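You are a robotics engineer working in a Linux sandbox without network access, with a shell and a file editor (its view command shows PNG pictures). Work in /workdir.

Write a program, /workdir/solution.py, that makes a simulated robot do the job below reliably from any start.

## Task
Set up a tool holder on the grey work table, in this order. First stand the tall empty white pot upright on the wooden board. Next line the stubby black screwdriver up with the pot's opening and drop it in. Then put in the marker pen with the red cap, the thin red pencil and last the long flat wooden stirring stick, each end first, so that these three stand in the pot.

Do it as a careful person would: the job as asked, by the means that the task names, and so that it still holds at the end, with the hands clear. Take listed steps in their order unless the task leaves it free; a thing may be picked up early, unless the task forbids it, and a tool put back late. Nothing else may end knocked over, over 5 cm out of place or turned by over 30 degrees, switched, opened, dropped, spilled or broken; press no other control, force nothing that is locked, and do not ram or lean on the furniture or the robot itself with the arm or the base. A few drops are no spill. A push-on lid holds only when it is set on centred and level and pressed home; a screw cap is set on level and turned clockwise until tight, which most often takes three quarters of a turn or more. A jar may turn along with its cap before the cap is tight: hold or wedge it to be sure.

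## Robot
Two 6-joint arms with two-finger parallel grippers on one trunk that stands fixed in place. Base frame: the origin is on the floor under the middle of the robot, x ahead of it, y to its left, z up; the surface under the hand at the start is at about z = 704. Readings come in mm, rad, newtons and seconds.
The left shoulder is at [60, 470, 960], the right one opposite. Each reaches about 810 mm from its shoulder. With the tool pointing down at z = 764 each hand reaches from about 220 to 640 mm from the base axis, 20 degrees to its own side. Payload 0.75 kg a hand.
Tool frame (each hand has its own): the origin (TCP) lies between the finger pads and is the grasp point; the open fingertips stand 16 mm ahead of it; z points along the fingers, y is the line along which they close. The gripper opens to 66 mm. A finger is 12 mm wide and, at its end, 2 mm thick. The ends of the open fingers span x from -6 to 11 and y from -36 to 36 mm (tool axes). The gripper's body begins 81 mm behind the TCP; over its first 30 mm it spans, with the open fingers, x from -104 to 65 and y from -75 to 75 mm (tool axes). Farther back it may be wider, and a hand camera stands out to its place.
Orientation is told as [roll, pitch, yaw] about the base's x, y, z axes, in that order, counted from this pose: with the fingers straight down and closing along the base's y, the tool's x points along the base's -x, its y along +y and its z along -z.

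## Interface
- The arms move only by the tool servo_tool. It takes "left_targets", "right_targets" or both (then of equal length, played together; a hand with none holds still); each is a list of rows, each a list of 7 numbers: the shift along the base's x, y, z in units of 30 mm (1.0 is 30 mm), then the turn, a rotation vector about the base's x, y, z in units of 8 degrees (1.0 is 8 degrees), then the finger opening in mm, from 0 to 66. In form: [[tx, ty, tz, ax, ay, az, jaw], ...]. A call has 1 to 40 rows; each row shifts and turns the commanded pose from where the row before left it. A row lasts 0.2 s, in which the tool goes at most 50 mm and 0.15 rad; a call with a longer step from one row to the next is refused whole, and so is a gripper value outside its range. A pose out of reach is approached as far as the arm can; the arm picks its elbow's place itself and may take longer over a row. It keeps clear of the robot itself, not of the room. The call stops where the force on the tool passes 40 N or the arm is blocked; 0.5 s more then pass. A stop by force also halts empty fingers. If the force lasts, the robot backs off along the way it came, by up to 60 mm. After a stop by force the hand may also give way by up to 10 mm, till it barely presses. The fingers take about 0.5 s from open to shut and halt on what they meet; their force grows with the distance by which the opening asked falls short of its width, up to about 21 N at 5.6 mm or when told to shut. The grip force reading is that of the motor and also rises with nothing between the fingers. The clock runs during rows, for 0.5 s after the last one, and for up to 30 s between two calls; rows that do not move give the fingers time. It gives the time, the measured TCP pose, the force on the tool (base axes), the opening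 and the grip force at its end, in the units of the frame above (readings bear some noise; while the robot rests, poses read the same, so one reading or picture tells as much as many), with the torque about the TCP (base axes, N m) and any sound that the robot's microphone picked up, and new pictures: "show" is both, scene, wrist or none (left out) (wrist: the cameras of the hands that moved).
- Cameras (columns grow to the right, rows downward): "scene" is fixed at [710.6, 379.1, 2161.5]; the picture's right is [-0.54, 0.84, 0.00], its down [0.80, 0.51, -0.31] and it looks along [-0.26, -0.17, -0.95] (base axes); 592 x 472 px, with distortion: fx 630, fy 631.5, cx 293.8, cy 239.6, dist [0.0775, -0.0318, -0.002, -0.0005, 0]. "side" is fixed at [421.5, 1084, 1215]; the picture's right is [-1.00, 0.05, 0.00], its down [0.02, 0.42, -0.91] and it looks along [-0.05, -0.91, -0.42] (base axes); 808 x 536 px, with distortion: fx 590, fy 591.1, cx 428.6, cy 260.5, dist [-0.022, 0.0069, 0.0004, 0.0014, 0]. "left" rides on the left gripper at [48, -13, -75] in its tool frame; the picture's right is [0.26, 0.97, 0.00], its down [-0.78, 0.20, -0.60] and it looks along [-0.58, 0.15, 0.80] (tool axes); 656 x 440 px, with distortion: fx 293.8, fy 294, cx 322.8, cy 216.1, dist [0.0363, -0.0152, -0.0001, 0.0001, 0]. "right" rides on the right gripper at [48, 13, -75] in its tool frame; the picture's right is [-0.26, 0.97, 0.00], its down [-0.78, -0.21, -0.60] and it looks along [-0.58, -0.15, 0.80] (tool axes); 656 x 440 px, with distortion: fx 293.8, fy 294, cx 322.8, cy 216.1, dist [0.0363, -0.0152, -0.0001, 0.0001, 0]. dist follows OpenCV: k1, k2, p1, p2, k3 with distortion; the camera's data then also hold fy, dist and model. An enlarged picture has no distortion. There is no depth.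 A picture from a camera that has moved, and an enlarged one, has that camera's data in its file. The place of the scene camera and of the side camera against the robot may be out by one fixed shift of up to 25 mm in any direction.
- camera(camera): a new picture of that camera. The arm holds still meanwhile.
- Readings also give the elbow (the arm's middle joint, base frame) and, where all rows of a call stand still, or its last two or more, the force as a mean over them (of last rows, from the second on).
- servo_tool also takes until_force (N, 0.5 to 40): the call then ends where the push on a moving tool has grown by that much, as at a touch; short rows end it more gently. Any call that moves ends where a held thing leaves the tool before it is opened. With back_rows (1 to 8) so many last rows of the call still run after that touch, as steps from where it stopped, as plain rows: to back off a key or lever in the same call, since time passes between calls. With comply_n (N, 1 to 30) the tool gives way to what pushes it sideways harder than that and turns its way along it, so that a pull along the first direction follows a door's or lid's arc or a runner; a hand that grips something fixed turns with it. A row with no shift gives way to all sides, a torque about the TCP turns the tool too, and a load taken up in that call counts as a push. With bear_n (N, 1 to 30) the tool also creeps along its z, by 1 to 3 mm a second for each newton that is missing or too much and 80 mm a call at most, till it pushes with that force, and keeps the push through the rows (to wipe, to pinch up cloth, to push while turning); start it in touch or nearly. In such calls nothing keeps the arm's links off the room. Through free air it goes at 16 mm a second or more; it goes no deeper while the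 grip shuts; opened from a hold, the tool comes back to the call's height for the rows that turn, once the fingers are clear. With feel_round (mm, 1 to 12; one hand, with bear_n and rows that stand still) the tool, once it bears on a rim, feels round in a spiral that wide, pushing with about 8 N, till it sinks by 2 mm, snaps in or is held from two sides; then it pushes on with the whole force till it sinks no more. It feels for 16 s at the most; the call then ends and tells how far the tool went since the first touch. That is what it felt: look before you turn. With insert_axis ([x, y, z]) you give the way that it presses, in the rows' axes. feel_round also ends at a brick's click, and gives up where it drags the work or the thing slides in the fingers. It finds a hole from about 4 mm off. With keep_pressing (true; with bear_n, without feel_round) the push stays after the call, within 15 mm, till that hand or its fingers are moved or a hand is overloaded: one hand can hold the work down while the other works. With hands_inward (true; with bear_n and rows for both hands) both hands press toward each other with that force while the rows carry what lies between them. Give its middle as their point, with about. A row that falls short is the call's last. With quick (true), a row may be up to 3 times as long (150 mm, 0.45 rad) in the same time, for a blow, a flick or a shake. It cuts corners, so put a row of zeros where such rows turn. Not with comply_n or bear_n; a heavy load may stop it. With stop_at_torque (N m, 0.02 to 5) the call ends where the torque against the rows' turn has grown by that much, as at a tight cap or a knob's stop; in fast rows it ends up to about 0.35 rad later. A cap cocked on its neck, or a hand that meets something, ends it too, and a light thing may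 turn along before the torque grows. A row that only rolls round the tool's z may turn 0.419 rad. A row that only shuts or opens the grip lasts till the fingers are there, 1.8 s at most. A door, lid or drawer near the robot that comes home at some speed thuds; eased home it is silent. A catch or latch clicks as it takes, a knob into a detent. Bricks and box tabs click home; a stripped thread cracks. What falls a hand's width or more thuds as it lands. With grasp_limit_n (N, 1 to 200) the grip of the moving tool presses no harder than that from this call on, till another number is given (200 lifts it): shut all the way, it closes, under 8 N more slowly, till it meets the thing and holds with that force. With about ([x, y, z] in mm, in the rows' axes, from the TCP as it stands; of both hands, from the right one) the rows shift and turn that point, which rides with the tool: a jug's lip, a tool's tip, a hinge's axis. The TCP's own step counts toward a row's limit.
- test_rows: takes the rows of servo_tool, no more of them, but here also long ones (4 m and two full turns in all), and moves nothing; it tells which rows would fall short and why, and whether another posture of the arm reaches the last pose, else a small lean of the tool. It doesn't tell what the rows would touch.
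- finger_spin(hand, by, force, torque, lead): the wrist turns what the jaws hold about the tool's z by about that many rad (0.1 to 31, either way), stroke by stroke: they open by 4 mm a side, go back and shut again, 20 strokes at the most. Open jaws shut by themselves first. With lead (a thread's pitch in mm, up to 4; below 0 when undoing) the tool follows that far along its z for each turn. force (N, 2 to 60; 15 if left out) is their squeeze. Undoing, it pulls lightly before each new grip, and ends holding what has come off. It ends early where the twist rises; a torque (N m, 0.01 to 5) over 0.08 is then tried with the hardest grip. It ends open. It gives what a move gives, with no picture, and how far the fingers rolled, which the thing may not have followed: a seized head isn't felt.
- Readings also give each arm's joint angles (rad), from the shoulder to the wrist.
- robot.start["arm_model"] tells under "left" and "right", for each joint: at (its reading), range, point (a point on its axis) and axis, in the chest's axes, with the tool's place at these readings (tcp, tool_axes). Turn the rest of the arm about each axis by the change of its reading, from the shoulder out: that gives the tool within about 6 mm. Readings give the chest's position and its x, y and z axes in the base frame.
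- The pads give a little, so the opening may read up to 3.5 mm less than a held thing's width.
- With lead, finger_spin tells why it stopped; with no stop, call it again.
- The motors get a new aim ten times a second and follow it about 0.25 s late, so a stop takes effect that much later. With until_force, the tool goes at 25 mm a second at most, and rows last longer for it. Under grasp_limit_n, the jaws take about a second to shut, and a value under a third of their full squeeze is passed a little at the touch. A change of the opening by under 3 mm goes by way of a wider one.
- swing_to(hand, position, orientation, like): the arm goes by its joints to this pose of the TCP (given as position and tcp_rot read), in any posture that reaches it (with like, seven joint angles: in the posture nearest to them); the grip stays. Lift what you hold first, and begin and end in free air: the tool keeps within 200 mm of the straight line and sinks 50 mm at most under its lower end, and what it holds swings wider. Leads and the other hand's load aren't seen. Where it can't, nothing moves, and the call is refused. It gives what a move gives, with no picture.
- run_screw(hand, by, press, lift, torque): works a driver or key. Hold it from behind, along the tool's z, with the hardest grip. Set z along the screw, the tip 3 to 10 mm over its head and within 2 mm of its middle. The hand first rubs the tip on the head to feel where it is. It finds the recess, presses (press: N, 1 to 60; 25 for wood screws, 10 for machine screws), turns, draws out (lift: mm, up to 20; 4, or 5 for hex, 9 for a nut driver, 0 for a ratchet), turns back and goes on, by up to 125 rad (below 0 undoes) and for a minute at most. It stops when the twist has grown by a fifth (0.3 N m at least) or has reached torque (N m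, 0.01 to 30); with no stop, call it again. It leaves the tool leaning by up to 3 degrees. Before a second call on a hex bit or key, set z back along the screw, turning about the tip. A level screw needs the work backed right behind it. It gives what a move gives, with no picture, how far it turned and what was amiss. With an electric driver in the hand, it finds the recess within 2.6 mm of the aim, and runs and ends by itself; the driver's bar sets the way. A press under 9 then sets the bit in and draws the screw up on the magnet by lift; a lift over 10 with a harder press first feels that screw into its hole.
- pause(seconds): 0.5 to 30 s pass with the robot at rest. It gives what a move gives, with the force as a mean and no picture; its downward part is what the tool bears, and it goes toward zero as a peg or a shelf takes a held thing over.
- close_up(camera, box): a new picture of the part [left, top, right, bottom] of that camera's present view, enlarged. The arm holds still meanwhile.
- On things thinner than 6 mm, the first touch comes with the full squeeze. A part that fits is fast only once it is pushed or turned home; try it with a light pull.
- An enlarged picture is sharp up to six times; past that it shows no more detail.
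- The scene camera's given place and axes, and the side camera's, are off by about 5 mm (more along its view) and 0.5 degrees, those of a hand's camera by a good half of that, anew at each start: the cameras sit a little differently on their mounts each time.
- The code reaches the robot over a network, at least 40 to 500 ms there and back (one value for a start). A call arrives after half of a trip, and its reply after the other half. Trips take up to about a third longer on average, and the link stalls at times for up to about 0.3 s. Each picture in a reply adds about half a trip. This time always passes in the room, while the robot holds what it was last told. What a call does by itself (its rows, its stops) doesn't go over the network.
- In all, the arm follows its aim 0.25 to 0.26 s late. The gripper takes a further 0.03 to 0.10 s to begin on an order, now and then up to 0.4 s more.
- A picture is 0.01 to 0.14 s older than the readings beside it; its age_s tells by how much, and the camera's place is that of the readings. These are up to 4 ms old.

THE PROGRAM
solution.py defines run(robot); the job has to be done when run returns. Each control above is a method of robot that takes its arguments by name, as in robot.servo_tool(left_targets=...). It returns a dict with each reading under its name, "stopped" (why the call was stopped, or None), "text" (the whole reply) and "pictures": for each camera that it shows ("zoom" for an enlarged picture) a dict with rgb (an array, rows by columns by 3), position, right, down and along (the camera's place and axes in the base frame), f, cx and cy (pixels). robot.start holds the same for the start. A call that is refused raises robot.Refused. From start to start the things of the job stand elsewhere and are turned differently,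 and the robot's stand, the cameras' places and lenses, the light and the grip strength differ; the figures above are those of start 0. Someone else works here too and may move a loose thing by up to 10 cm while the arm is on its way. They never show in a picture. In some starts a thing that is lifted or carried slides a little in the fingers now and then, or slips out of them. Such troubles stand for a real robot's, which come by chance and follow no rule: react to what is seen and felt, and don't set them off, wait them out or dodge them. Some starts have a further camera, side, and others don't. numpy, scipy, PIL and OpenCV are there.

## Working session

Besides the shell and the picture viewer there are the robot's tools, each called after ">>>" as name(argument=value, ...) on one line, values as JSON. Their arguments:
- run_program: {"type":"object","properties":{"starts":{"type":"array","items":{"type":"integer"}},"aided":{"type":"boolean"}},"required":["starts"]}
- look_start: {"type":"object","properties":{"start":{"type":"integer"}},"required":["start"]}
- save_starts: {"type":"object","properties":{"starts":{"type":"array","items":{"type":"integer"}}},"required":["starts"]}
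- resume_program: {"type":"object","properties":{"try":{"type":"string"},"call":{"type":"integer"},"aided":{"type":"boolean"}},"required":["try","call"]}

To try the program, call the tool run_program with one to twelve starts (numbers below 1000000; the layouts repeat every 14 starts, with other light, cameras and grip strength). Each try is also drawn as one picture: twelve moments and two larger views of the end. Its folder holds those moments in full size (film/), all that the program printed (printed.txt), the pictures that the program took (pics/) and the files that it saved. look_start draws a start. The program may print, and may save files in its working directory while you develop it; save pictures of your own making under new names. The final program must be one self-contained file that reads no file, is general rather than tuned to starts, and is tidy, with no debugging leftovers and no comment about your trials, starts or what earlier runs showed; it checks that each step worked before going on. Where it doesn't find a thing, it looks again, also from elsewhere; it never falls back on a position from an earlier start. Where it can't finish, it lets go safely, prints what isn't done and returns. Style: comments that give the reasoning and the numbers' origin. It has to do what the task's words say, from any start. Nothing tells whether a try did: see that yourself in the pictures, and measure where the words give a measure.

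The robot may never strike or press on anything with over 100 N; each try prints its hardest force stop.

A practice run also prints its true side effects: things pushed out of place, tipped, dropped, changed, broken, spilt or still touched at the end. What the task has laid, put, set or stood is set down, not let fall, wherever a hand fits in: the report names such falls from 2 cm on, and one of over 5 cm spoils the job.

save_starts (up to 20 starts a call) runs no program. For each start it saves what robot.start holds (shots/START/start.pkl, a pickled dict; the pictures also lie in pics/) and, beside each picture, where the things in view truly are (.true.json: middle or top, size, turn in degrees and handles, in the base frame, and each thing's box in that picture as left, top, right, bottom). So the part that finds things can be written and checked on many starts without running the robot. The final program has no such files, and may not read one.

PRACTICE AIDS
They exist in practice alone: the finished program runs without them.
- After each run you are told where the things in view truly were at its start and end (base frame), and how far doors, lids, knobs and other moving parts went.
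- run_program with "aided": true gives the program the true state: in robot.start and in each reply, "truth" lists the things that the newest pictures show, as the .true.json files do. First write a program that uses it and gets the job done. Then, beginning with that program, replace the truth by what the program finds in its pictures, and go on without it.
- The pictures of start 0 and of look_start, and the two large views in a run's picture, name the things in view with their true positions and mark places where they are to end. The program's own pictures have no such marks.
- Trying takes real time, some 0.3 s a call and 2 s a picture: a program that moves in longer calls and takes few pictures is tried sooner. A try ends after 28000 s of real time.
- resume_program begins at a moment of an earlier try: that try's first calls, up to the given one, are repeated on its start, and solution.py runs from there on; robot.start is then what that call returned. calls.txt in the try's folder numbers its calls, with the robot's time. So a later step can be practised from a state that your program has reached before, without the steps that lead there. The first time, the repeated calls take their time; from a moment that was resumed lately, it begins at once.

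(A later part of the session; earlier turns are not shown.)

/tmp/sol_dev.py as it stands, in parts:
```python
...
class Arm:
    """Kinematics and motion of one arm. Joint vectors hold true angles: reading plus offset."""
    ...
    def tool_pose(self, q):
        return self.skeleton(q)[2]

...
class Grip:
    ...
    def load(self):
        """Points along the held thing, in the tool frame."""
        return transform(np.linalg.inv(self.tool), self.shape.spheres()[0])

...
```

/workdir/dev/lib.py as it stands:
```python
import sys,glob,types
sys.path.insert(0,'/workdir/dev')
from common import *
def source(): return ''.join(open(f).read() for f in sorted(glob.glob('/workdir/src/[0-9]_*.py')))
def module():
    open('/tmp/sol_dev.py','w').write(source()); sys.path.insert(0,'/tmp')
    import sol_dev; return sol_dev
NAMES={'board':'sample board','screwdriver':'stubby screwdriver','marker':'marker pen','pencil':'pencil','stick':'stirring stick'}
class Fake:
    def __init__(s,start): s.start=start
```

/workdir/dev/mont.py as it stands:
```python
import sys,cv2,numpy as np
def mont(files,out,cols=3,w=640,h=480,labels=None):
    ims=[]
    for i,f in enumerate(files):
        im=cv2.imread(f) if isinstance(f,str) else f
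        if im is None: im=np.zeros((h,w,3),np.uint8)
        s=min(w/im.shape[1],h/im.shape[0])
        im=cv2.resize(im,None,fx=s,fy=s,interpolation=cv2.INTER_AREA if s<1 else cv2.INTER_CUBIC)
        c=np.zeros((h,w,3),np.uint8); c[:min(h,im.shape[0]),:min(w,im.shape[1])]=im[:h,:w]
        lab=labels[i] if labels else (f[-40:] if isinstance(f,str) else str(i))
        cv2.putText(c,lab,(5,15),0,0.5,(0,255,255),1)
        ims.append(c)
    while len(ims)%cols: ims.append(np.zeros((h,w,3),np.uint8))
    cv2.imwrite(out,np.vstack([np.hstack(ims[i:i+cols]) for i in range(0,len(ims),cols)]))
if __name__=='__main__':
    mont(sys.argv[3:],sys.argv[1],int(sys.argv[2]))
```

```bash
cd /workdir; cat > dev/n.sh <<'E'
# n.sh run from-pattern [lines]
cut -c1-${W:-165} /workdir/runs/$1/notes.txt | grep -v "swing_to [lr] 0" | grep -v "camera {" | grep -v "^survey" | grep -v "^board check" | sed 's/servo_tool //; s/  */ /g' | awk "/$2/{p=1} p" | head -${3:-60}
E
sh dev/n.sh 010_start0 "putting in the marker" 42; echo; sh dev/n.sh 010_start9 "putting in the stick" 75
```

```text
===== putting in the marker
STATE 6 marker call 190
close look marker 0.9953209212872025 (array([ 363.92, -133.73, 713. ]), array([-1. , 0.1, 0. ]))
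PLAN marker right cost 2.47 end -1 slant -31 lean -0 goal [450.95 66.25 787.57] [0.07 0.25 0.97]
 #201 r 1 t272.1 [ 310. -138. 770.] [ 1.16 0.54 1.98 -0.88 0.68 2.01] F [ 5. 11. -7.] w 66.2 
 #202 r 1 t273.1 [ 310. -135. 776.] [ 1.16 0.52 1.99 -0.88 0.68 2.01] F [ 4. 13. -8.] w 66.2 
low look 0.7535422807559371 [-12.3 -0.37 0. ] 0.04435142762138857
 #204 r 3 t274.8 [ 313. -133. 759.] [ 1.15 0.56 2. -0.98 0.61 2.1 ] F [1. 3. 4.] w 46.3 
 #205 r 2 t276.1 [ 312. -138. 744.] [ 1.15 0.6 2.01 -1.03 0.59 2.14] F [0. 2. 4.] w 46.3 
 #206 r 3 t277.4 [ 310. -143. 733.] [ 1.15 0.63 2.01 -1.03 0.59 2.15] F [-4. -7. 7.] w 46.3 
 #207 r 3 t278.8 [ 312. -139. 722.] [ 1.15 0.67 1.99 -1.06 0.58 2.19] F [-5. -9. 8.] w 46.3 
 #208 r 2 t279.9 [ 312. -138. 722.] [ 1.16 0.67 1.98 -1.08 0.58 2.21] F [-15. -20. 29.] w 48.7 
touch 1.7757399399520182 [-1.57 0.71 -1.13]
 #209 r 2 t280.9 [ 313. -137. 722.] [ 1.16 0.67 1.98 -1.09 0.59 2.22] F [ 1. -1. -0.] w 31.3 stopped in row 1 (right hand): the force on the tool pa
width 31.3
!!!!! putting in the marker: the fingers missed the marker
 #210 r 4 t282.5 [ 313. -138. 722.] [ 1.16 0.67 1.98 -1.08 0.59 2.21] F [-1. 1. 0.] w 43.3 
 #211 r 8 t284.8 [ 312. -139. 802.] [ 1.16 0.45 2. -0.84 0.72 1.91] F [ 3. 7. -10.] w 43.3 
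 #212 r 2 t286.2 [ 312. -139. 804.] [ 1.16 0.45 2. -0.84 0.72 1.91] F [ 4. 11. -8.] w 65.9 
===== putting in the marker
STATE 7 marker call 212
close look marker 0.9932718044146895 (array([ 364.26, -133.98, 713. ]), array([-1. , 0.07, 0. ]))
PLAN marker right cost 2.47 end -1 slant -31 lean -0 goal [450.95 66.25 787.57] [0.07 0.25 0.97]
 #223 r 1 t302.5 [ 310. -140. 771.] [ 1.16 0.53 2. -0.9 0.66 2. ] F [ 6. 11. -9.] w 65.9 
 #224 r 1 t303.4 [ 310. -138. 774.] [ 1.16 0.52 2. -0.89 0.66 2. ] F [ 3. 5. -9.] w 65.9 
low look 0.3999297292539268 [ 3.32 -0.34 0. ] 0.026719204223573653
 #226 r 3 t305.2 [ 314. -131. 761.] [ 1.15 0.56 2. -1. 0.6 2.11] F [1. 5. 5.] w 45.9 
 #227 r 2 t306.3 [ 312. -139. 743.] [ 1.15 0.6 2.01 -1.02 0.59 2.12] F [-1. 1. 5.] w 45.9 
 #228 r 3 t307.7 [ 312. -141. 733.] [ 1.15 0.63 2.01 -1.05 0.58 2.16] F [-3. -3. 6.] w 45.9 
 #229 r 3 t309.0 [ 311. -142. 722.] [ 1.15 0.66 2. -1.06 0.58 2.19] F [ -5. -10. 8.] w 45.9 
 #230 r 2 t310.4 [ 311. -138. 722.] [ 1.16 0.67 1.99 -1.09 0.58 2.21] F [-1. -2. 1.] w 42.5 stopped in row 2 (right hand): the force on the tool pa
!!!!! putting in the marker: stopped in row 2 (right hand): the force on the tool passed its limit at 40 N (the readings are from after the stop); the commanded pose
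 #231 r 4 t312.2 [ 311. -138. 722.] [ 1.16 0.67 1.99 -1.09 0.58 2.22] F [-0. -2. 2.] w 54.6 
 #232 r 8 t314.5 [ 310. -138. 802.] [ 1.16 0.44 2. -0.84 0.71 1.91] F [ 3. 8. -9.] w 54.6 
 #233 r 2 t315.9 [ 311. -138. 803.] [ 1.16 0.44 2. -0.84 0.71 1.91] F [ 4. 8. -8.] w 65.7 
===== putting in the marker
STATE 8 marker call 233
close look marker 0.8762167824897915 (array([ 364. , -133.54, 713. ]), array([-1. , 0.07, 0. ]))
PLAN marker right cost 2.47 end -1 slant -31 lean -0 goal [450.95 66.25 787.57] [0.07 0.25 0.97]
 #244 r 2 t332.4 [ 311. -139. 774.] [ 1.15 0.52 2. -0.9 0.66 2. ] F [ 6. 12. -8.] w 65.7 
low look 0.3999999761581421 [ 3.03 -0.02 0. ] 0.022061032360010703
 #246 r 3 t334.2 [ 313. -133. 758.] [ 1.16 0.56 2.01 -1.01 0.6 2.12] F [1. 2. 5.] w 45.7 

===== putting in the stick
STATE 8 stick call 339
close look stick 0.6769450306892395 (array([408.98, 365.58, 708. ]), array([ 0.99, -0.13, 0. ]))
PLAN stick left cost 0.16 end -1 slant 22 lean 0 goal [381.48 -41. 836.84] [-0.26 -0. 0.96]
 #350 l 1 t515.0 [475. 358. 774.] [0.23 0.81 1.36 0.08 1.38 0.08] F [-15. 3. 3.] w 66.1 
low look 0.5666666701436043 [ 2.99 -1.32 0. ] -0.0398103639486526
 #352 l 3 t517.0 [476. 354. 745.] [0.24 0.86 1.36 0.08 1.31 0.06] F [0. 1. 5.] w 48.0 
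 #353 l 1 t518.1 [473. 354. 740.] [0.24 0.87 1.36 0.08 1.31 0.06] F [-5. 2. 4.] w 48.0 
 #354 l 3 t519.6 [471. 353. 730.] [0.24 0.89 1.36 0.08 1.29 0.06] F [-9. 2. 6.] w 48.0 
 #355 l 3 t521.0 [471. 353. 721.] [0.24 0.91 1.35 0.08 1.28 0.04] F [-8. 2. 10.] w 47.6 
 #356 l 2 t522.4 [471. 353. 721.] [0.24 0.92 1.35 0.08 1.28 0.03] F [-9. 2. 19.] w 47.8 
 #357 l 2 t523.6 [471. 353. 721.] [0.24 0.92 1.35 0.08 1.28 0.04] F [-13. 2. 26.] w 47.8 
touch -1.7969677603601895 [ 0.73 -1.73 2.23]
 #358 l 2 t524.8 [473. 352. 722.] [0.24 0.91 1.35 0.09 1.28 0.05] F [-5. 0. -1.] w 38.8 stopped in row 1 (left hand): the force on the tool passed its l
width 38.8
!!!!! putting in the stick: the fingers missed the stick
 #359 l 4 t526.5 [472. 351. 722.] [0.24 0.91 1.35 0.09 1.28 0.04] F [-2. 2. -0.] w 50.4 
 #360 l 8 t529.0 [468. 351. 798.] [0.24 0.76 1.36 0.09 1.45 0.06] F [ 0. 0. -7.] w 50.4 
 #361 l 2 t530.4 [468. 352. 799.] [0.24 0.76 1.36 0.09 1.45 0.06] F [ 6. -2. -8.] w 65.3 
===== putting in the stick
STATE 9 stick call 359
close look stick 0.6555555239319801 (array([408.56, 357.31, 708. ]), array([-0.99, 0.17, 0. ]))
PLAN stick left cost 0.17 end 1 slant 22 lean -0 goal [381.48 -41. 836.84] [ 0.26 -0. -0.96]
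 #370 l 1 t543.7 [473. 348. 774.] [0.25 0.81 1.35 0.08 1.38 0.07] F [-15. 4. 3.] w 65.3 
low look 0.5666666701436043 [-2.45 0.1 0. ] -0.02775472894739076
 #372 l 3 t545.9 [473. 345. 745.] [0.26 0.87 1.35 0.08 1.32 0.05] F [-7. 2. 5.] w 47.8 
 #373 l 1 t547.0 [472. 345. 741.] [0.26 0.88 1.35 0.08 1.32 0.05] F [-8. 2. 5.] w 47.8 
 #374 l 3 t548.6 [472. 346. 730.] [0.26 0.9 1.34 0.08 1.3 0.05] F [-14. 3. 6.] w 47.8 
 #375 l 3 t550.0 [474. 345. 722.] [0.26 0.92 1.33 0.08 1.28 0.05] F [-5. 2. 6.] w 47.8 
 #376 l 2 t551.3 [474. 345. 721.] [0.26 0.92 1.33 0.08 1.28 0.04] F [-6. 2. 16.] w 47.3 
 #377 l 1 t552.3 [474. 345. 721.] [0.26 0.92 1.33 0.08 1.28 0.04] F [-7. 4. 21.] w 47.3 
touch -1.3313082836712056 [-2.14 -0.02 0.57]
 #378 l 2 t553.8 [474. 339. 721.] [0.27 0.92 1.33 0.09 1.28 0.05] F [-17. 1. 21.] w 21.1 
width 21.1
 #379 l 7 t556.0 [467. 350. 747.] [0.25 0.87 1.35 0.07 1.35 0.06] F [16. -5. -9.] w 21.0 
 #380 l 4 t557.8 [472. 348. 774.] [0.26 0.81 1.35 0.07 1.39 0.06] F [ 6. -0. -8.] w 21.0 
HELD stirring stick middle off (tool axes) [ 1.04 1.15 -1.03] tilt 0 expected 1 z [757.0, 765.0]
#384 swing_to REFUSED it found no way there; nothing moved [ 0.91 0.12 0. 1.77 -1.17 -0.27 0.83]
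#386 swing_to REFUSED it found no way there; nothing moved [ 0.91 0.02 0. 1.77 -1.17 -0.27 0.83]
#388 swing_to REFUSED it found no way there; nothing moved [ 0.91 -0.23 0. 1.77 -1.17 -0.27 0.83]
 #391 l 3 t570.1 [470. 346. 742.] [0.26 0.88 1.34 0.08 1.33 0.05] F [-14. 4. 5.] w 21.0 
 #392 l 3 t571.6 [473. 345. 732.] [0.26 0.9 1.34 0.08 1.3 0.05] F [-4. 1. 4.] w 21.0 
 #393 l 3 t573.1 [475. 344. 725.] [0.26 0.91 1.34 0.08 1.28 0.05] F [-0. 0. 5.] w 21.0 
 #394 l 2 t574.4 [473. 345. 721.] [0.26 0.92 1.34 0.08 1.27 0.05] F [-12. 2. 9.] w 21.0 
 #395 l 1 t575.5 [474. 345. 721.] [0.26 0.92 1.33 0.08 1.28 0.05] F [-12. 2. 12.] w 21.0 
 #396 l 1 t576.6 [473. 345. 722.] [0.26 0.92 1.33 0.08 1.28 0.05] F [ 6. -1. 2.] w 21.0 
 #397 l 4 t578.7 [471. 348. 722.] [0.26 0.92 1.33 0.08 1.29 0.05] F [-14. 4. 6.] w 32.7 
 #398 l 8 t581.1 [466. 348. 794.] [0.26 0.78 1.35 0.08 1.46 0.07] F [ 9. -2. -7.] w 32.7 
 #399 l 2 t582.6 [466. 348. 795.] [0.26 0.78 1.35 0.08 1.46 0.07] F [10. -2. -8.] w 65.8 
!!!!! putting in the stick: the robot finds no way for the arm
===== putting in the stick
STATE 10 stick call 394
TRUE mixing pot [442.0, -38.0, 781.0] yaw -124.0 tilt 0 [716.0, 846.0]
TRUE stubby screwdriver [446.0, -41.0, 736.0] yaw 175.0 tilt 0 [720.0, 753.0]
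TRUE marker pen [443.0, -42.0, 769.0] yaw -44.0 tilt 126 [715.0, 823.0]
TRUE pencil [415.0, -83.0, 804.0] yaw 51.0 tilt 102 [719.0, 889.0]
refind pot 0.9249209 [438. -41. 716.]
in pot screwdriver 0.714325487613678 [452.22 -29.71 736.5 ] [-0.9 0.44 0. ]
in pot marker 0.5121313408017159 [436.03 -70.44 781.94] [ 0.48 0.23 -0.85]
in pot pencil 0.7382115200161934 [410.14 -83.58 804.42] [ 0.16 0.18 -0.97]
in pot stick 0.07386259897612035 [495.37 -61.6 839.95] [-0.08 -0.01 -1. ]
close look stick 0.6555555239319801 (array([407.27, 360.06, 708. ]), array([-0.99, 0.16, 0. ]))
PLAN stick left cost 0.16 end 1 slant 22 lean -0 goal [382.48 -41. 836.84] [ 0.26 -0. -0.96]
 #415 l 1 t606.7 [472. 350. 774.] [0.25 0.81 1.36 0.08 1.38 0.07] F [-15. 5. 2.] w 65.8 
low look 0.5666666701436043 [-2.43 0.99 0. ] -0.0218495236839836
 #417 l 3 t608.7 [472. 347. 746.] [0.26 0.86 1.36 0.08 1.31 0.06] F [2. 0. 5.] w 47.8 
 #418 l 1 t609.9 [472. 346. 741.] [0.26 0.87 1.36 0.08 1.3 0.05] F [ 2. -0. 4.] w 47.8 
 #419 l 3 t611.3 [467. 349. 730.] [0.25 0.89 1.36 0.08 1.3 0.05] F [-12. 3. 6.] w 47.8 
 #420 l 3 t612.8 [471. 348. 721.] [0.25 0.92 1.34 0.08 1.28 0.04] F [-6. 1. 11.] w 47.7 
 #421 l 2 t614.1 [471. 348. 721.] [0.25 0.92 1.34 0.08 1.28 0.04] F [-12. 5. 20.] w 47.7 
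 #422 l 1 t615.2 [471. 348. 721.] [0.25 0.92 1.34 0.08 1.28 0.04] F [-4. 4. 28.] w 47.2 
touch -1.353378428987071 [-0.36 0.17 1.31]
 #423 l 2 t616.6 [472. 338. 721.] [0.27 0.92 1.34 0.1 1.27 0.06] F [-18. 1. 24.] w 20.9 
width 20.9
 #424 l 7 t618.9 [468. 354. 746.] [0.25 0.86 1.37 0.07 1.33 0.08] F [10. -3. -9.] w 20.9 
```

```bash
cd /workdir; cat > /tmp/sw3.py <<'E'
import pickle,glob,numpy as np,sys
np.set_printoptions(precision=2,suppress=True,linewidth=200)
for f in sorted(glob.glob('runs/*/log.pkl')):
    L=pickle.load(open(f,'rb'))
    if isinstance(L,tuple): L=L[0]
    last=None;n=0
    for e in L:
        try: nme,k,r=e
        except: break
        if nme=='swing_to' and 'like' in k:
            h=k['hand']; q=np.delete(k['like'],2); q0=np.delete(last[h+'_joint angles'],2)
            if (last[h+'_gripper_width']<40 and (min(q[4],q0[4])<0.3) and abs(q-q0)[3:].max()>.2) or ('refused' in r and f[5:8]>='010'):
                print(f[5:16],h[0],q0,np.round(last[h+'_position']),'->',q,np.round(k['position']),'w',last[h+'_gripper_width'],'REFUSED' if 'refused' in r else '%.1fs'%(r['t']-last['t']))
        if 'left_position' in r: last=r
E
python3 /tmp/sw3.py | sed 's/  */ /g'; python3 - <<'E'
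import pickle
L,V=pickle.load(open('/workdir/runs/010_start9/log.pkl','rb'))
print(L[383][2]['text'][:300]); print(L[384][1], L[384][2]); print(L[0][2]['arm_model']['left']['range'])
E
```

```text
009_start0/ l [-0.41 0.36 2.31 0.85 0.3 1.59] [395. 568. 762.] -> [-0.04 0.23 2.19 0.96 0.13 0.84] [504. 467. 854.] w 21.1 REFUSED
009_start0/ l [-0.41 0.35 2.33 0.86 0.3 1.57] [392. 565. 763.] -> [0.09 0.18 2.16 1.01 0.06 0.58] [522. 417. 892.] w 21.1 REFUSED
009_start0/ l [-0.39 0.36 2.32 0.88 0.29 1.57] [398. 561. 763.] -> [0.1 0.18 2.16 1.01 0.06 0.58] [524. 412. 892.] w 21.2 REFUSED
009_start15 r [ 0.09 0.31 2.49 -1.55 -0.49 0.64] [ 360. -347. 780.] -> [ 0.37 0.35 2.08 -0.94 -0.07 1.28] [ 512. -282. 847.] w 34.0 REFUSED
009_start15 r [ 0.13 0.3 2.51 -1.41 -0.46 0.61] [ 360. -340. 782.] -> [ 0.4 0.34 2.1 -0.84 -0.05 1.26] [ 503. -275. 844.] w 33.8 REFUSED
010_start15 r [ 0.16 0.27 2.41 -2.08 -0.39 -1.94] [ 364. -352. 782.] -> [ 0.52 0.39 1.95 -1.66 0.13 -0.81] [ 532. -230. 871.] w 33.2 REFUSED
010_start15 r [ 0.16 0.11 2.41 -2.09 -0.4 -1.93] [ 388. -349. 837.] -> [ 0.52 0.25 1.95 -1.67 0.13 -0.81] [ 538. -226. 947.] w 33.2 REFUSED
010_start15 r [ 0.16 -0.32 2.41 -2.09 -0.4 -1.93] [ 408. -345. 988.] -> [ 0.52 -0.12 1.95 -1.67 0.13 -0.81] [ 511. -241. 1139.] w 33.2 REFUSED
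010_start15 r [ 0.07 0.3 2.48 -1.55 -0.5 0.64] [ 366. -352. 784.] -> [ 0.42 0.35 2.07 -1.19 -0.05 -0.37] [ 505. -262. 847.] w 34.2 REFUSED
010_start15 r [ 0.07 0.13 2.48 -1.56 -0.5 0.64] [ 390. -350. 838.] -> [ 0.42 0.21 2.07 -1.19 -0.05 -0.37] [ 515. -257. 920.] w 34.2 REFUSED
010_start15 r [ 0.07 -0.29 2.48 -1.58 -0.5 0.65] [ 409. -349. 986.] -> [ 0.42 -0.16 2.07 -1.2 -0.05 -0.36] [ 498. -264. 1102.] w 34.2 REFUSED
010_start9/ r [ 1.1 0.51 1.74 -0.54 1.01 -0.84] [ 331. -133. 823.] -> [ 0.91 0.21 1.89 -0.77 0.29 -0. ] [415. -82. 956.] w 5.6 2.0s
010_start9/ r [ 0.91 0.25 1.89 -0.75 0.3 -0.02] [414. -82. 935.] -> [ 0.72 -0.08 2.03 -1. -0.42 0.84] [ 390. -90. 1126.] w 5.6 REFUSED
010_start9/ r [ 0.91 0.09 1.89 -0.74 0.3 -0.03] [ 411. -84. 1018.] -> [ 0.72 -0.08 2.03 -1. -0.42 0.84] [ 390. -90. 1126.] w 5.5 REFUSED
010_start9/ r [ 0.91 -0.33 1.89 -0.74 0.31 -0.03] [ 368. -139. 1226.] -> [ 0.72 -0.33 2.03 -1. -0.42 0.84] [ 348. -127. 1244.] w 5.5 1.8s
010_start9/ l [ 0.58 0.48 1.56 -0.54 0.57 0.44] [565. 204. 904.] -> [ 0.91 0.12 1.77 -1.17 -0.27 0.83] [ 369. -11. 1119.] w 21.0 REFUSED
010_start9/ l [ 0.58 0.32 1.56 -0.54 0.56 0.44] [566. 204. 994.] -> [ 0.91 0.02 1.77 -1.17 -0.27 0.83] [ 357. 4. 1175.] w 21.0 REFUSED
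010_start9/ l [ 0.58 -0.09 1.56 -0.55 0.57 0.45] [ 514. 238. 1218.] -> [ 0.91 -0.23 1.77 -1.17 -0.27 0.83] [ 315. 59. 1305.] w 21.0 REFUSED
010_start9/ l [ 0.58 0.48 1.56 -0.55 0.56 0.45] [566. 206. 905.] -> [ 0.91 0.12 1.76 -1.17 -0.27 0.83] [ 370. -11. 1119.] w 20.9 REFUSED
010_start9/ l [ 0.58 0.33 1.57 -0.55 0.56 0.45] [567. 206. 992.] -> [ 0.91 0.02 1.76 -1.17 -0.27 0.83] [ 358. 3. 1175.] w 20.9 REFUSED
010_start9/ l [ 0.58 -0.09 1.57 -0.53 0.56 0.44] [ 515. 239. 1217.] -> [ 0.91 -0.23 1.76 -1.17 -0.27 0.83] [ 315. 59. 1305.] w 20.8 REFUSED
010_start9/ l [ 0.57 0.48 1.56 -0.53 0.56 0.44] [565. 207. 904.] -> [ 0.91 0.12 1.76 -1.17 -0.27 0.83] [ 370. -11. 1119.] w 21.0 REFUSED
010_start9/ l [ 0.58 0.32 1.57 -0.53 0.56 0.45] [566. 206. 992.] -> [ 0.91 0.02 1.76 -1.17 -0.27 0.83] [ 358. 3. 1175.] w 21.0 REFUSED
010_start9/ l [ 0.57 -0.1 1.57 -0.53 0.56 0.44] [ 514. 240. 1218.] -> [ 0.91 -0.23 1.76 -1.17 -0.27 0.83] [ 315. 59. 1305.] w 21.0 REFUSED
t: 561.6
left_position: [565.2, 204.0, 904.4]
left_tcp_rot: [0.295, -0.595, -0.613]
left_ft_force: [12.8, -8.8, -4.2]
left_moment: [0.24, 0.29, 0.19]
left_gripper_width: 21.0
left_finger_force: 31.8
left_joint angles: [0.581, 0.482, 0.0, 1.557, -0.538, 0.567, 0.438]
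left_elbow: [221.0, 369.1, 1197.3
{'hand': 'left', 'position': [368.9148598038413, -11.313702592741635, 1118.803204340112], 'orientation': [0.9320652798183641, -1.233391020656045, -2.127323801194602], 'like': [0.9141761412890604, 0.11914488322365742, 0.0, 1.7650044166492678, -1.1680078673053247, -0.2705899529813122, 0.8288292676334977]} {'refused': 'it found no way there; nothing moved'}
[[-3.05433, 3.05433], [-1.81514, 1.22173], [0.0, 0.0], [0.03491, 3.10669], [-3.05433, 3.05433], [-1.8326, 2.19911], [-3.05433, 3.05433]]
```

```bash
cd /workdir; cat > /tmp/sw4.py <<'E'
import sys; sys.path.insert(0,'/workdir/dev')
from lib import *
S=module()
from scipy.spatial.transform import Rotation as R
d,T=load(0); arms={h:S.Arm(Fake(d),h) for h in('left','right')}
seen=set()
for f in sorted(glob.glob('runs/*/log.pkl')):
    L=pickle.load(open(f,'rb'))
    if isinstance(L,tuple): L=L[0]
    last=None;n=0
    for e in L:
        try: nme,k,r=e
        except: break
        if nme=='swing_to' and 'like' in k:
            h=k['hand']; q=np.delete(k['like'],2); q0=np.delete(last[h+'_joint angles'],2)
            if (last[h+'_gripper_width']<40 and abs(q-q0)[3:].max()>.2) or ('refused' in r):
                key=tuple(np.round(np.r_[q,q0]*4))
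                if key not in seen:
                  seen.add(key)
                  P=arms[h].tool_pose(np.linspace(q0,q,21)); rel=P[:,:3,:3]@P[0,:3,:3].T
                  tilt=np.degrees(np.arccos(rel[:,2,2].clip(-1,1))); ang=np.degrees(R.from_matrix(rel).magnitude())
                  zt=np.degrees(np.arccos(-P[:,2,2]))
                  print(f[5:16],h[0],'w%.0f'%last[h+'_gripper_width'],'tilt %.0f %.0f ang %.0f %.0f ztilt %.0f %.0f %.0f sink %.0f'%(tilt[-1],tilt.max(),ang[-1],ang.max(),zt[0],zt.max(),zt[-1],min(P[0,2,3],P[-1,2,3])-P[:,2,3].min()),'ori',np.array(k['orientation']),'J5 %.2f %.2f'%(q0[4],q[4]),'REFUSED' if 'refused' in r else '')
        if 'left_position' in r: last=r
E
python3 /tmp/sw4.py | sed 's/  */ /g'
```

```text
004_start3/ r w66 tilt 104 104 ang 114 114 ztilt 0 104 104 sink 5 ori [ 1.92 -0.79 -1.76] J5 1.20 -0.90 REFUSED
005_start3/ r w33 tilt 34 34 ang 72 72 ztilt 34 38 38 sink 0 ori [-0.59 -0.32 1.07] J5 0.48 0.54 
005_start3/ r w33 tilt 34 34 ang 73 73 ztilt 36 41 41 sink 0 ori [-0.67 0.31 2.19] J5 0.54 0.60 
005_start3/ r w33 tilt 37 37 ang 76 76 ztilt 38 47 47 sink 0 ori [-0.09 0.81 -2.63] J5 0.61 0.65 
005_start3/ l w66 tilt 9 9 ang 9 9 ztilt 52 52 43 sink 0 ori [ 0.01 -0.76 -1.01] J5 -0.33 -0.34 REFUSED
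009_start0/ r w33 tilt 80 80 ang 93 93 ztilt 24 56 56 sink 0 ori [-0. -0.98 1.02] J5 1.39 0.49 
009_start0/ r w19 tilt 53 53 ang 71 71 ztilt 47 48 48 sink 0 ori [-0.57 -0.66 1.16] J5 0.65 0.78 
009_start0/ r w19 tilt 52 52 ang 71 71 ztilt 47 49 49 sink 0 ori [-0.82 0.24 2.06] J5 0.78 0.90 
009_start0/ r w19 tilt 52 52 ang 71 71 ztilt 47 48 48 sink 0 ori [ 0.03 0.84 -2.88] J5 0.91 1.02 
009_start0/ r w6 tilt 34 34 ang 59 59 ztilt 29 41 41 sink 0 ori [-0.64 0.34 2.15] J5 0.31 0.53 
009_start0/ r w5 tilt 44 44 ang 62 62 ztilt 40 50 50 sink 0 ori [-0.79 -0.42 1.4 ] J5 0.52 0.75 
009_start0/ r w5 tilt 51 51 ang 62 62 ztilt 48 55 55 sink 0 ori [ 0.16 -0.96 0.11] J5 0.75 0.97 
009_start0/ l w21 tilt 34 34 ang 61 61 ztilt 20 37 37 sink 0 ori [-0.62 0.22 1.73] J5 0.30 0.13 REFUSED
009_start0/ l w21 tilt 45 45 ang 80 80 ztilt 20 44 44 sink 0 ori [-0.77 0.05 1.45] J5 0.30 0.06 REFUSED
009_start0/ l w21 tilt 45 45 ang 80 80 ztilt 20 44 44 sink 0 ori [-0.77 0.05 1.45] J5 0.29 0.06 REFUSED
009_start15 r w34 tilt 17 17 ang 57 57 ztilt 34 43 43 sink 0 ori [ 0.35 -0.68 -0.07] J5 -0.49 -0.07 REFUSED
009_start15 r w34 tilt 18 18 ang 56 56 ztilt 35 42 42 sink 0 ori [ 0.38 -0.65 -0.13] J5 -0.46 -0.05 REFUSED
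009_start9/ r w32 tilt 31 31 ang 51 51 ztilt 22 32 32 sink 0 ori [-0.52 0.21 1.48] J5 0.56 0.80 
009_start9/ r w32 tilt 37 37 ang 54 54 ztilt 31 41 41 sink 0 ori [-0.59 -0.41 0.79] J5 0.79 1.04 
009_start9/ r w32 tilt 42 42 ang 56 56 ztilt 40 46 46 sink 0 ori [ 0.16 -0.8 -0.32] J5 1.03 1.28 
010_start0/ r w32 tilt 40 40 ang 43 43 ztilt 36 36 4 sink 0 ori [ 0.03 -0.07 0.2 ] J5 1.46 1.18 
010_start0/ r w34 tilt 39 39 ang 47 47 ztilt 26 26 13 sink 0 ori [-0.07 0.21 2.99] J5 1.40 1.03 
010_start0/ r w34 tilt 39 39 ang 52 52 ztilt 10 49 49 sink 0 ori [-0.12 0.85 -2.73] J5 1.03 0.65 
010_start15 r w33 tilt 29 29 ang 75 75 ztilt 24 47 47 sink 0 ori [-0.51 0.68 2.76] J5 -0.39 0.13 REFUSED
010_start15 r w33 tilt 40 40 ang 77 77 ztilt 31 55 55 sink 0 ori [-0.66 0.76 2.66] J5 -0.40 0.13 REFUSED
010_start15 r w33 tilt 67 67 ang 82 82 ztilt 51 76 76 sink 0 ori [-1.17 0.9 2.28] J5 -0.40 0.13 REFUSED
010_start15 r w34 tilt 51 51 ang 63 63 ztilt 35 42 42 sink 0 ori [-0.74 -0.04 2.01] J5 -0.50 -0.05 REFUSED
010_start15 r w34 tilt 51 51 ang 52 52 ztilt 59 71 71 sink 0 ori [-1.25 -0.02 2.03] J5 -0.50 -0.05 REFUSED
010_start6/ r w34 tilt 49 49 ang 55 55 ztilt 36 36 32 sink 0 ori [-0.55 -0.06 0.19] J5 1.49 1.39 
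010_start6/ r w34 tilt 52 52 ang 59 59 ztilt 32 37 37 sink 0 ori [ 0.13 -0.64 -0.55] J5 1.38 1.29 
010_start6/ r w17 tilt 2 2 ang 60 60 ztilt 3 4 4 sink 0 ori [ 0.03 0.06 -1.34] J5 1.06 0.87 
010_start9/ r w33 tilt 23 23 ang 39 39 ztilt 22 30 30 sink 0 ori [-0.43 0.32 1.72] J5 0.53 0.72 
010_start9/ r w33 tilt 27 27 ang 41 41 ztilt 29 37 37 sink 0 ori [-0.65 -0.08 1.16] J5 0.71 0.91 
010_start9/ r w33 tilt 30 30 ang 42 42 ztilt 37 43 43 sink 0 ori [-0.51 -0.58 0.6 ] J5 0.90 1.10 
010_start9/ r w33 tilt 33 33 ang 43 43 ztilt 42 46 46 sink 0 ori [ 0.16 -0.8 -0.33] J5 1.09 1.29 
010_start9/ r w18 tilt 2 2 ang 37 37 ztilt 17 18 18 sink 0 ori [ 0.29 0.11 -1.7 ] J5 0.73 0.62 
010_start9/ r w19 tilt 53 53 ang 92 92 ztilt 42 44 44 sink 0 ori [ 0.76 -0.07 -0.1 ] J5 0.72 0.91 
010_start9/ r w19 tilt 54 54 ang 91 91 ztilt 43 43 43 sink 0 ori [ 0.03 -0.75 1.54] J5 0.91 1.10 
010_start9/ r w6 tilt 60 60 ang 66 66 ztilt 26 48 48 sink 0 ori [-0.73 -0.46 1.75] J5 1.01 0.29 
010_start9/ r w6 tilt 57 57 ang 57 57 ztilt 46 82 82 sink 0 ori [-0.48 -1.42 1.56] J5 0.30 -0.42 REFUSED
010_start9/ r w6 tilt 51 51 ang 52 52 ztilt 55 82 82 sink 0 ori [-0.48 -1.42 1.56] J5 0.30 -0.42 REFUSED
010_start9/ r w6 tilt 40 40 ang 45 45 ztilt 78 96 96 sink 0 ori [-2.15 -1.38 -3.07] J5 0.31 -0.42 
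010_start9/ l w21 tilt 61 61 ang 64 64 ztilt 21 40 40 sink 0 ori [ 0.3 -0.65 -0.62] J5 1.39 0.56 
010_start9/ l w21 tilt 41 41 ang 69 69 ztilt 38 79 79 sink 0 ori [ 0.93 -1.23 -2.13] J5 0.57 -0.27 REFUSED
010_start9/ l w21 tilt 38 38 ang 67 67 ztilt 46 84 84 sink 0 ori [ 1.24 -1.25 -2.42] J5 0.56 -0.27 REFUSED
010_start9/ l w21 tilt 33 33 ang 61 61 ztilt 68 98 98 sink 0 ori [ 1.95 -1.18 -3.09] J5 0.57 -0.27 REFUSED
010_start9/ l w21 tilt 45 45 ang 46 46 ztilt 68 68 23 sink 0 ori [ 0.15 -0.38 -0.3 ] J5 0.57 0.97 
010_start9/ l w21 tilt 45 45 ang 46 46 ztilt 23 23 23 sink 0 ori [-0.05 0.4 -0.18] J5 0.97 1.38 
010_start9/ l w21 tilt 46 46 ang 46 46 ztilt 23 23 23 sink 0 ori [-0.05 0.4 -0.17] J5 0.96 1.37 
```

```bash
cd /workdir; W=135 sh dev/n.sh 010_start9 "STATE 6" 100 | grep -v "^refind"; grep -E "TRUE|PLAN|HELD" runs/010_start9/notes.txt | head -8 | cut -c1-150;  ls runs/010_start9/pics | grep png | tr '\n' ' '
```

```text
STATE 6 marker call 238
close look marker 0.9998859620682197 (array([ 555.9 , -193.16, 713. ]), array([-0.24, -0.97, 0. ]))
PLAN marker right cost 0.88 end -1 slant 38 lean 0 goal [449.01 22.95 787.96] [0.05 0.19 0.98]
 #249 r 3 t367.0 [ 548. -249. 775.] [0.23 0.74 1.59 0.97 0.69 1.31] F [12. 2. -8.] w 66.0 
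low look 0.6499999761581421 [-1.12 -0.82 0. ] 0.02556099760439806
 #251 r 3 t369.1 [ 550. -249. 761.] [0.22 0.78 1.58 1.02 0.68 1.2 ] F [-15. -3. 7.] w 46.0 
 #252 r 2 t370.4 [ 550. -251. 743.] [0.22 0.83 1.56 1.01 0.67 1.22] F [-16. -3. 6.] w 46.0 
 #253 r 3 t371.9 [ 548. -250. 733.] [0.22 0.85 1.55 1.03 0.67 1.19] F [-12. -4. 7.] w 46.0 
 #254 r 3 t373.4 [ 548. -251. 723.] [0.22 0.87 1.55 1.04 0.66 1.18] F [-14. -4. 8.] w 46.0 
 #255 r 3 t374.8 [ 549. -249. 717.] [0.23 0.89 1.54 1.05 0.65 1.16] F [-21. -8. 17.] w 46.7 
 #256 r 2 t376.1 [ 550. -249. 717.] [0.22 0.89 1.53 1.06 0.66 1.15] F [-25. -11. 22.] w 47.3 
touch -1.1716247663350714 [0.32 1.87 1.74]
 #257 r 2 t377.6 [ 550. -246. 717.] [0.23 0.9 1.52 1.06 0.66 1.15] F [-21. -6. 18.] w 18.8 
width 18.8
 #258 r 8 t380.0 [ 544. -253. 746.] [0.23 0.81 1.56 0.95 0.69 1.28] F [ 16. 5. -11.] w 18.7 
 #259 r 4 t381.7 [ 548. -250. 775.] [0.22 0.75 1.57 0.94 0.72 1.31] F [ 16. 5. -10.] w 18.7 
HELD marker pen middle off (tool axes) [ 2.57 4.06 -0.01] tilt 3 expected 0 z [761.0, 781.0]
 #264 r 2 t389.0 [457. 33. 988.] [ 0.74 0.73 0.85 0.6 1.1 -0.95] F [-2. -0. -8.] w 18.7 
 #265 r 2 t390.2 [ 456. 33. 1007.] [ 0.74 0.71 0.84 0.6 1.1 -0.95] F [ 3. 2. -7.] w 18.7 
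 #266 close_up {'camera': 'scene', 'box': [170, 166, 439, 435]}
HELD marker pen middle off (tool axes) [-1.5 -4.41 -1.24] tilt 78 expected 79 z [881.0, 1018.0]
hover pot 0.81075084 [451. -15. 716.] [451. -16. 716.]
HELD marker pen middle off (tool axes) [-2.25 -4.4 -0.57] tilt 78 expected 79 z [882.0, 1019.0]
 #268 r 2 t392.9 [455. 33. 993.] [ 0.75 0.7 0.92 0.61 1.05 -0.99] F [24. 21. 4.] w 18.7 
 #269 r 1 t394.0 [454. 33. 991.] [ 0.75 0.7 0.93 0.62 1.04 -0.99] F [19. 18. 2.] w 18.7 
 #270 r 1 t395.2 [454. 32. 989.] [ 0.75 0.7 0.93 0.62 1.04 -1. ] F [ 7. 8. -0.] w 18.7 
 #271 r 15 t399.2 [455. 30. 906.] [ 0.74 0.75 1.11 0.74 0.85 -1.2 ] F [5. 5. 6.] w 18.7 
 #272 r 3 t400.6 [457. 29. 884.] [ 0.74 0.79 1.11 0.73 0.83 -1.2 ] F [ 1. -0. 5.] w 18.7 
 #273 r 3 t402.1 [457. 28. 872.] [ 0.74 0.81 1.12 0.74 0.82 -1.2 ] F [-9. -8. 2.] w 18.7 
 #274 r 3 t403.7 [456. 30. 862.] [ 0.75 0.82 1.12 0.75 0.8 -1.23] F [-6. -7. 4.] w 18.7 
 #275 r 3 t405.1 [457. 31. 856.] [ 0.75 0.83 1.13 0.77 0.79 -1.25] F [4. 3. 5.] w 18.7 
 #276 r 2 t406.4 [456. 30. 849.] [ 0.75 0.84 1.14 0.79 0.77 -1.27] F [5. 4. 6.] w 18.7 
 #277 r 2 t407.7 [456. 30. 843.] [ 0.75 0.85 1.14 0.79 0.77 -1.27] F [-10. -10. 7.] w 18.7 
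 #278 r 1 t408.7 [458. 31. 842.] [ 0.74 0.85 1.13 0.79 0.77 -1.26] F [-18. -14. 7.] w 18.7 
 #279 r 1 t409.9 [459. 32. 843.] [ 0.75 0.86 1.13 0.78 0.77 -1.28] F [6. 6. 9.] w 18.7 
 #280 r 1 t411.0 [459. 31. 843.] [ 0.74 0.86 1.13 0.79 0.76 -1.28] F [14. 13. 10.] w 18.7 
 #281 r 1 t412.0 [459. 31. 843.] [ 0.74 0.86 1.13 0.79 0.76 -1.28] F [10. 11. 4.] w 18.7 
insert -2.2402633126621367 [ 1.9 1.53 -2.24]
 #282 r 4 t414.1 [456. 26. 835.] [ 0.74 0.86 1.14 0.76 0.77 -1.28] F [5. 4. 3.] w 31.9 
 #283 r 8 t416.6 [456. 3. 854.] [ 0.71 0.78 1.21 0.75 0.82 -1.27] F [17. 16. -6.] w 31.9 
 #284 r 4 t418.3 [455. 1. 894.] [ 0.71 0.73 1.17 0.68 0.9 -1.17] F [-2. -1. -8.] w 31.9 
 #285 r 2 t419.8 [455. 1. 895.] [ 0.71 0.73 1.17 0.68 0.91 -1.17] F [-3. -2. -8.] w 65.7 
TRUE mixing pot [458.0, -13.0, 781.0] yaw -128.0 tilt 0 [716.0, 846.0]
TRUE stubby screwdriver [462.0, -15.0, 736.0] yaw 171.0 tilt 0 [720.0, 753.0]
TRUE marker pen [454.0, 26.0, 787.0] yaw 82.0 tilt 75 [719.0, 855.0]
in pot screwdriver 0.5841633677482605 [458.26 -8.43 736.5 ] [-1. 0.08 0. ]
in pot marker 0.6699058338999748 [450.27 19.89 786.96] [0.05 0.31 0.95]
===== putting in the pencil
STATE 7 pencil call 288
close look pencil 0.9410232265945524 (array([ 361.86, -205.08, 708. ]), array([ 0.64, -0.77, 0. ]))
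PLAN pencil right cost 0.59 end 1 slant 30 lean -0 goal [427.51 -61.15 805.38] [ 0.09 0.15 -0.98]
 #299 r 1 t441.2 [ 323. -155. 767.] [ 1.09 0.65 1.74 -0.55 1.01 -0.84] F [ -6. -15. 4.] w 65.7 
low look 0.7749999538064003 [-2.17 -1.56 0. ] -0.0035784340234721154
 #301 r 3 t443.3 [ 322. -156. 738.] [ 1.09 0.72 1.73 -0.57 0.96 -0.79] F [ -7. -12. 7.] w 33.7 
 #302 r 3 t444.9 [ 321. -154. 727.] [ 1.1 0.75 1.73 -0.58 0.94 -0.78] F [ -6. -12. 7.] w 33.7 
 #303 r 3 t446.5 [ 322. -154. 717.] [ 1.1 0.78 1.72 -0.59 0.92 -0.75] F [ -6. -11. 8.] w 33.7 
 #304 r 2 t447.9 [ 323. -153. 716.] [ 1.1 0.78 1.72 -0.59 0.91 -0.75] F [-5. -3. 16.] w 32.8 
 #305 r 1 t448.9 [ 323. -153. 715.] [ 1.09 0.78 1.72 -0.6 0.91 -0.75] F [-11. -16. 24.] w 32.8 
touch -1.6361283619789901 [-0.52 -1.71 1.59]
 #306 r 2 t450.2 [ 324. -151. 716.] [ 1.1 0.78 1.71 -0.6 0.91 -0.76] F [0. 0. 1.] w 6.7 stopped in row 1 (right hand)
width 6.7
 #307 r 7 t452.4 [ 320. -154. 760.] [ 1.1 0.67 1.74 -0.54 1. -0.83] F [ 6. 13. -9.] w 5.6 
HELD pencil middle off (tool axes) [ 1.18 -6.07 -1.56] tilt 16 expected 0 z [747.0, 758.0]
#311 swing_to REFUSED it found no way there; nothing moved [ 0.72 -0.08 0. 2.03 -1. -0.42 0.84]
#313 swing_to REFUSED it found no way there; nothing moved [ 0.72 -0.08 0. 2.03 -1. -0.42 0.84]
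 #317 r 1 t464.4 [ 406. -75. 1018.] [ 0.72 0.12 2.04 -1. -0.42 0.84] F [ -7. -11. 0.] w 5.5 
 #318 r 1 t465.5 [ 407. -74. 1022.] [ 0.72 0.12 2.03 -1.02 -0.42 0.86] F [-9. -8. -2.] w 5.5 
 #319 close_up {'camera': 'scene', 'box': [170, 167, 439, 436]}
HELD pencil middle off (tool axes) [-1.24 -3.41 2.67] tilt 99 expected 80 z [878.0, 1049.0]
hover pot 0.9219533 [453. -15. 716.] [453. -17. 716.]
HELD pencil middle off (tool axes) [-1.24 -3.41 2.67] tilt 99 expected 80 z [878.0, 1050.0]
 #321 r 2 t467.9 [ 411. -73. 1014.] [ 0.72 0.15 2.04 -0.88 -0.45 0.71] F [2. 3. 8.] w 5.5 
 #322 r 1 t469.1 [ 409. -76. 1005.] [ 0.72 0.15 2.06 -0.87 -0.46 0.69] F [1. 4. 7.] w 5.5 
 #323 r 15 t472.9 [409. -76. 904.] [ 0.72 0.41 2.13 -0.56 -0.71 0.33] F [4. 3. 7.] w 5.5 
 #324 r 1 t474.0 [412. -78. 904.] [ 0.72 0.41 2.13 -0.53 -0.7 0.3 ] F [5. 1. 2.] w 5.5 
 #325 r 1 t475.0 [411. -78. 903.] [ 0.72 0.41 2.13 -0.52 -0.7 0.3 ] F [-1. -3. 0.] w 5.5 
 #326 r 3 t476.6 [411. -77. 896.] [ 0.72 0.43 2.13 -0.51 -0.73 0.27] F [-7. -7. 6.] w 5.5 
 #327 r 3 t478.1 [411. -77. 885.] [ 0.72 0.47 2.13 -0.5 -0.76 0.26] F [-8. -6. 8.] w 5.5 
 #328 r 3 t479.5 [414. -78. 875.] [ 0.72 0.5 2.12 -0.46 -0.79 0.21] F [-7. -8. 6.] w 5.5 
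 #329 r 3 t481.0 [413. -76. 868.] [ 0.72 0.52 2.12 -0.46 -0.81 0.22] F [-7. -6. 9.] w 5.5 
 #330 r 2 t482.3 [413. -76. 867.] [ 0.72 0.53 2.12 -0.46 -0.83 0.21] F [-8. -6. 11.] w 5.5 
 #331 r 2 t483.5 [414. -76. 866.] [ 0.72 0.53 2.12 -0.45 -0.82 0.2 ] F [-10. -9. 12.] w 5.5 
 #332 r 1 t484.8 [414. -76. 865.] [ 0.72 0.53 2.11 -0.45 -0.81 0.21] F [-6. -5. 2.] w 5.5 
insert -1.8050894371458526 [ 1.55 1.53 -1.81]
 #333 r 4 t487.7 [415. -75. 867.] [ 0.72 0.53 2.11 -0.45 -0.81 0.21] F [2. 0. 0.] w 20.5 
 #334 r 8 t490.2 [ 397. -104. 877.] [ 0.69 0.42 2.24 -0.49 -0.8 0.23] F [ 9. 9. -12.] w 20.6 
 #335 r 4 t491.9 [ 396. -105. 920.] [ 0.69 0.29 2.24 -0.58 -0.68 0.34] F [ 3. 4. -10.] w 20.6 
 #336 r 2 t493.5 [ 397. -107. 920.] [ 0.69 0.28 2.24 -0.58 -0.67 0.35] F [ 5. 3. -10.] w 66.0 
TRUE mixing pot [442.0, -38.0, 781.0] yaw -124.0 tilt 0 [716.0, 846.0]
TRUE stubby screwdriver [446.0, -41.0, 736.0] yaw 175.0 tilt 0 [720.0, 753.0]
TRUE marker pen [443.0, -42.0, 769.0] yaw -44.0 tilt 126 [715.0, 823.0]
TRUE pencil [415.0, -83.0, 804.0] yaw 51.0 tilt 102 [719.0, 889.0]
in pot screwdriver 0.7044179141521454 [451.62 -33.79 736.5 ] [-0.85 0.52 0. ]
in pot marker 0.47360333800315857 [448.3 -76.14 782.33] [0.52 0.04 0.85]
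in pot pencil 0.812373198568821 [409.88 -83.22 804.17] [ 0.17 0.19 -0.97]
===== putting in the stick
STATE 8 stick call 339
close look stick 0.6769450306892395 (array([408.98, 365.58, 708. ]), array([ 0.99, -0.13, 0. ]))
TRUE mixing pot [440.0, -11.0, 824.0] yaw -129.0 tilt 1 [758.0, 890.0]
PLAN screwdriver right cost 1.33 end 1 slant 25 lean -0 goal [432.73 -11.05 835.33] [-0.33  0.09 -0.94]
HELD stubby screwdriver middle off (tool axes) [ 1.19 -4.63  1.31] tilt 2 expected 1 z [759.0, 795.0]
HELD stubby screwdriver middle off (tool axes) [-2.45  3.51  3.39] tilt 70 expected 70 z [870.0, 972.0]
HELD stubby screwdriver middle off (tool axes) [-2.45  3.51  3.39] tilt 70 expected 70 z [870.0, 972.0]
TRUE mixing pot [456.0, -13.0, 781.0] yaw -127.0 tilt 0 [716.0, 846.0]
TRUE stubby screwdriver [460.0, -15.0, 736.0] yaw 171.0 tilt 0 [720.0, 753.0]
HELD marker pen middle off (tool axes) [2.2  4.37 4.64] tilt 1 expected 0 z [754.0, 773.0]
000_left.png 000_right.png 000_scene.png 000_side.png 008_scene.png 013_left.png 016_left.png 020_left.png 025_left.png 029_left.png 034_left.png 043_right.png 048_right.png 051_right.png 055_right.png 059_right.png 064_right.png 069_scene.png 070_zoom.png 071_scene.png 074_left.png 079_left.png 095_zoom.png 116_right.png 121_scene.png 124_right.png 129_right.png 137_right.png 146_zoom.png 147_right.png 164_right.png 169_scene.png 173_right.png 178_right.png 188_right.png 206_scene.png 210_right.png 214_right.png 231_scene.png 235_right.png 239_right.png 256_scene.png 260_right.png 264_right.png 279_scene.png 283_right.png 287_right.png 298_right.png 304_zoom.png 305_right.png 328_right.png 332_scene.png 335_right.png 340_right.png 349_right.png 360_zoom.png 361_right.png 383_right.png 388_scene.png 391_left.png 394_left.png 409_scene.png 412_left.png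 415_left.png 425_left.png 448_scene.png 452_right.png 458_left.png 461_left.png 472_left.png 497_scene.png 501_right.png 507_left.png 510_left.png 520_left.png 544_scene.png 
```

```bash
cd /workdir; grep -A8 "#336 " runs/010_start9/notes.txt | cut -c1-150; ls runs/010_start9/film; P=runs/010_start9/pics; python3 dev/mont.py /tmp/m.png 2 $P/328_right.png $P/360_zoom.png $P/361_right.png $P/383_right.png; python3 - <<'E'
import pickle
L,V=pickle.load(open('/workdir/runs/010_start9/log.pkl','rb'))
for i,(n,k,r) in enumerate(L):
    t=r.get('text','')
    for l in t.split('\n'):
        if 'sound' in l or 'thud' in l or 'heard' in l: print(i,n,l)
E
```

```text
  #336 servo_tool r 2 t493.5 [ 397. -107.  920.] [ 0.69  0.28  2.24 -0.58 -0.67  0.35] F [  5.   3. -10.] w 66.0  
  #337 swing_to r 0 t494.8 [ 398. -106.  950.] [ 0.69  0.22  2.24 -0.58 -0.67  0.35] F [ 9.  8. -7.] w 66.0  
  #338 swing_to r 0 t496.6 [494. -96. 937.] [ 0.71  0.36  1.82 -0.3  -0.02  1.  ] F [ -9. -12.   1.] w 66.0  
  #339 swing_to r 0 t498.3 [504. -69. 943.] [ 0.73  0.49  1.39 -0.01  0.63  1.64] F [-14. -14.  -2.] w 66.0  
  #340 swing_to r 0 t500.2 [443. -31. 981.] [0.76 0.62 0.96 0.29 1.26 2.27] F [-19. -18.  -6.] w 66.0  
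  #341 camera {'camera': 'right'}
TRUE mixing pot [442.0, -38.0, 781.0] yaw -124.0 tilt 0 [716.0, 846.0]
TRUE stubby screwdriver [446.0, -41.0, 736.0] yaw 175.0 tilt 0 [720.0, 753.0]
TRUE marker pen [443.0, -42.0, 769.0] yaw -44.0 tilt 126 [715.0, 823.0]
00_0s.png
01_44s.png
02_79s.png
03_116s.png
04_178s.png
05_240s.png
06_322s.png
07_417s.png
08_503s.png
09_564s.png
10_651s.png
11_716s.png
```

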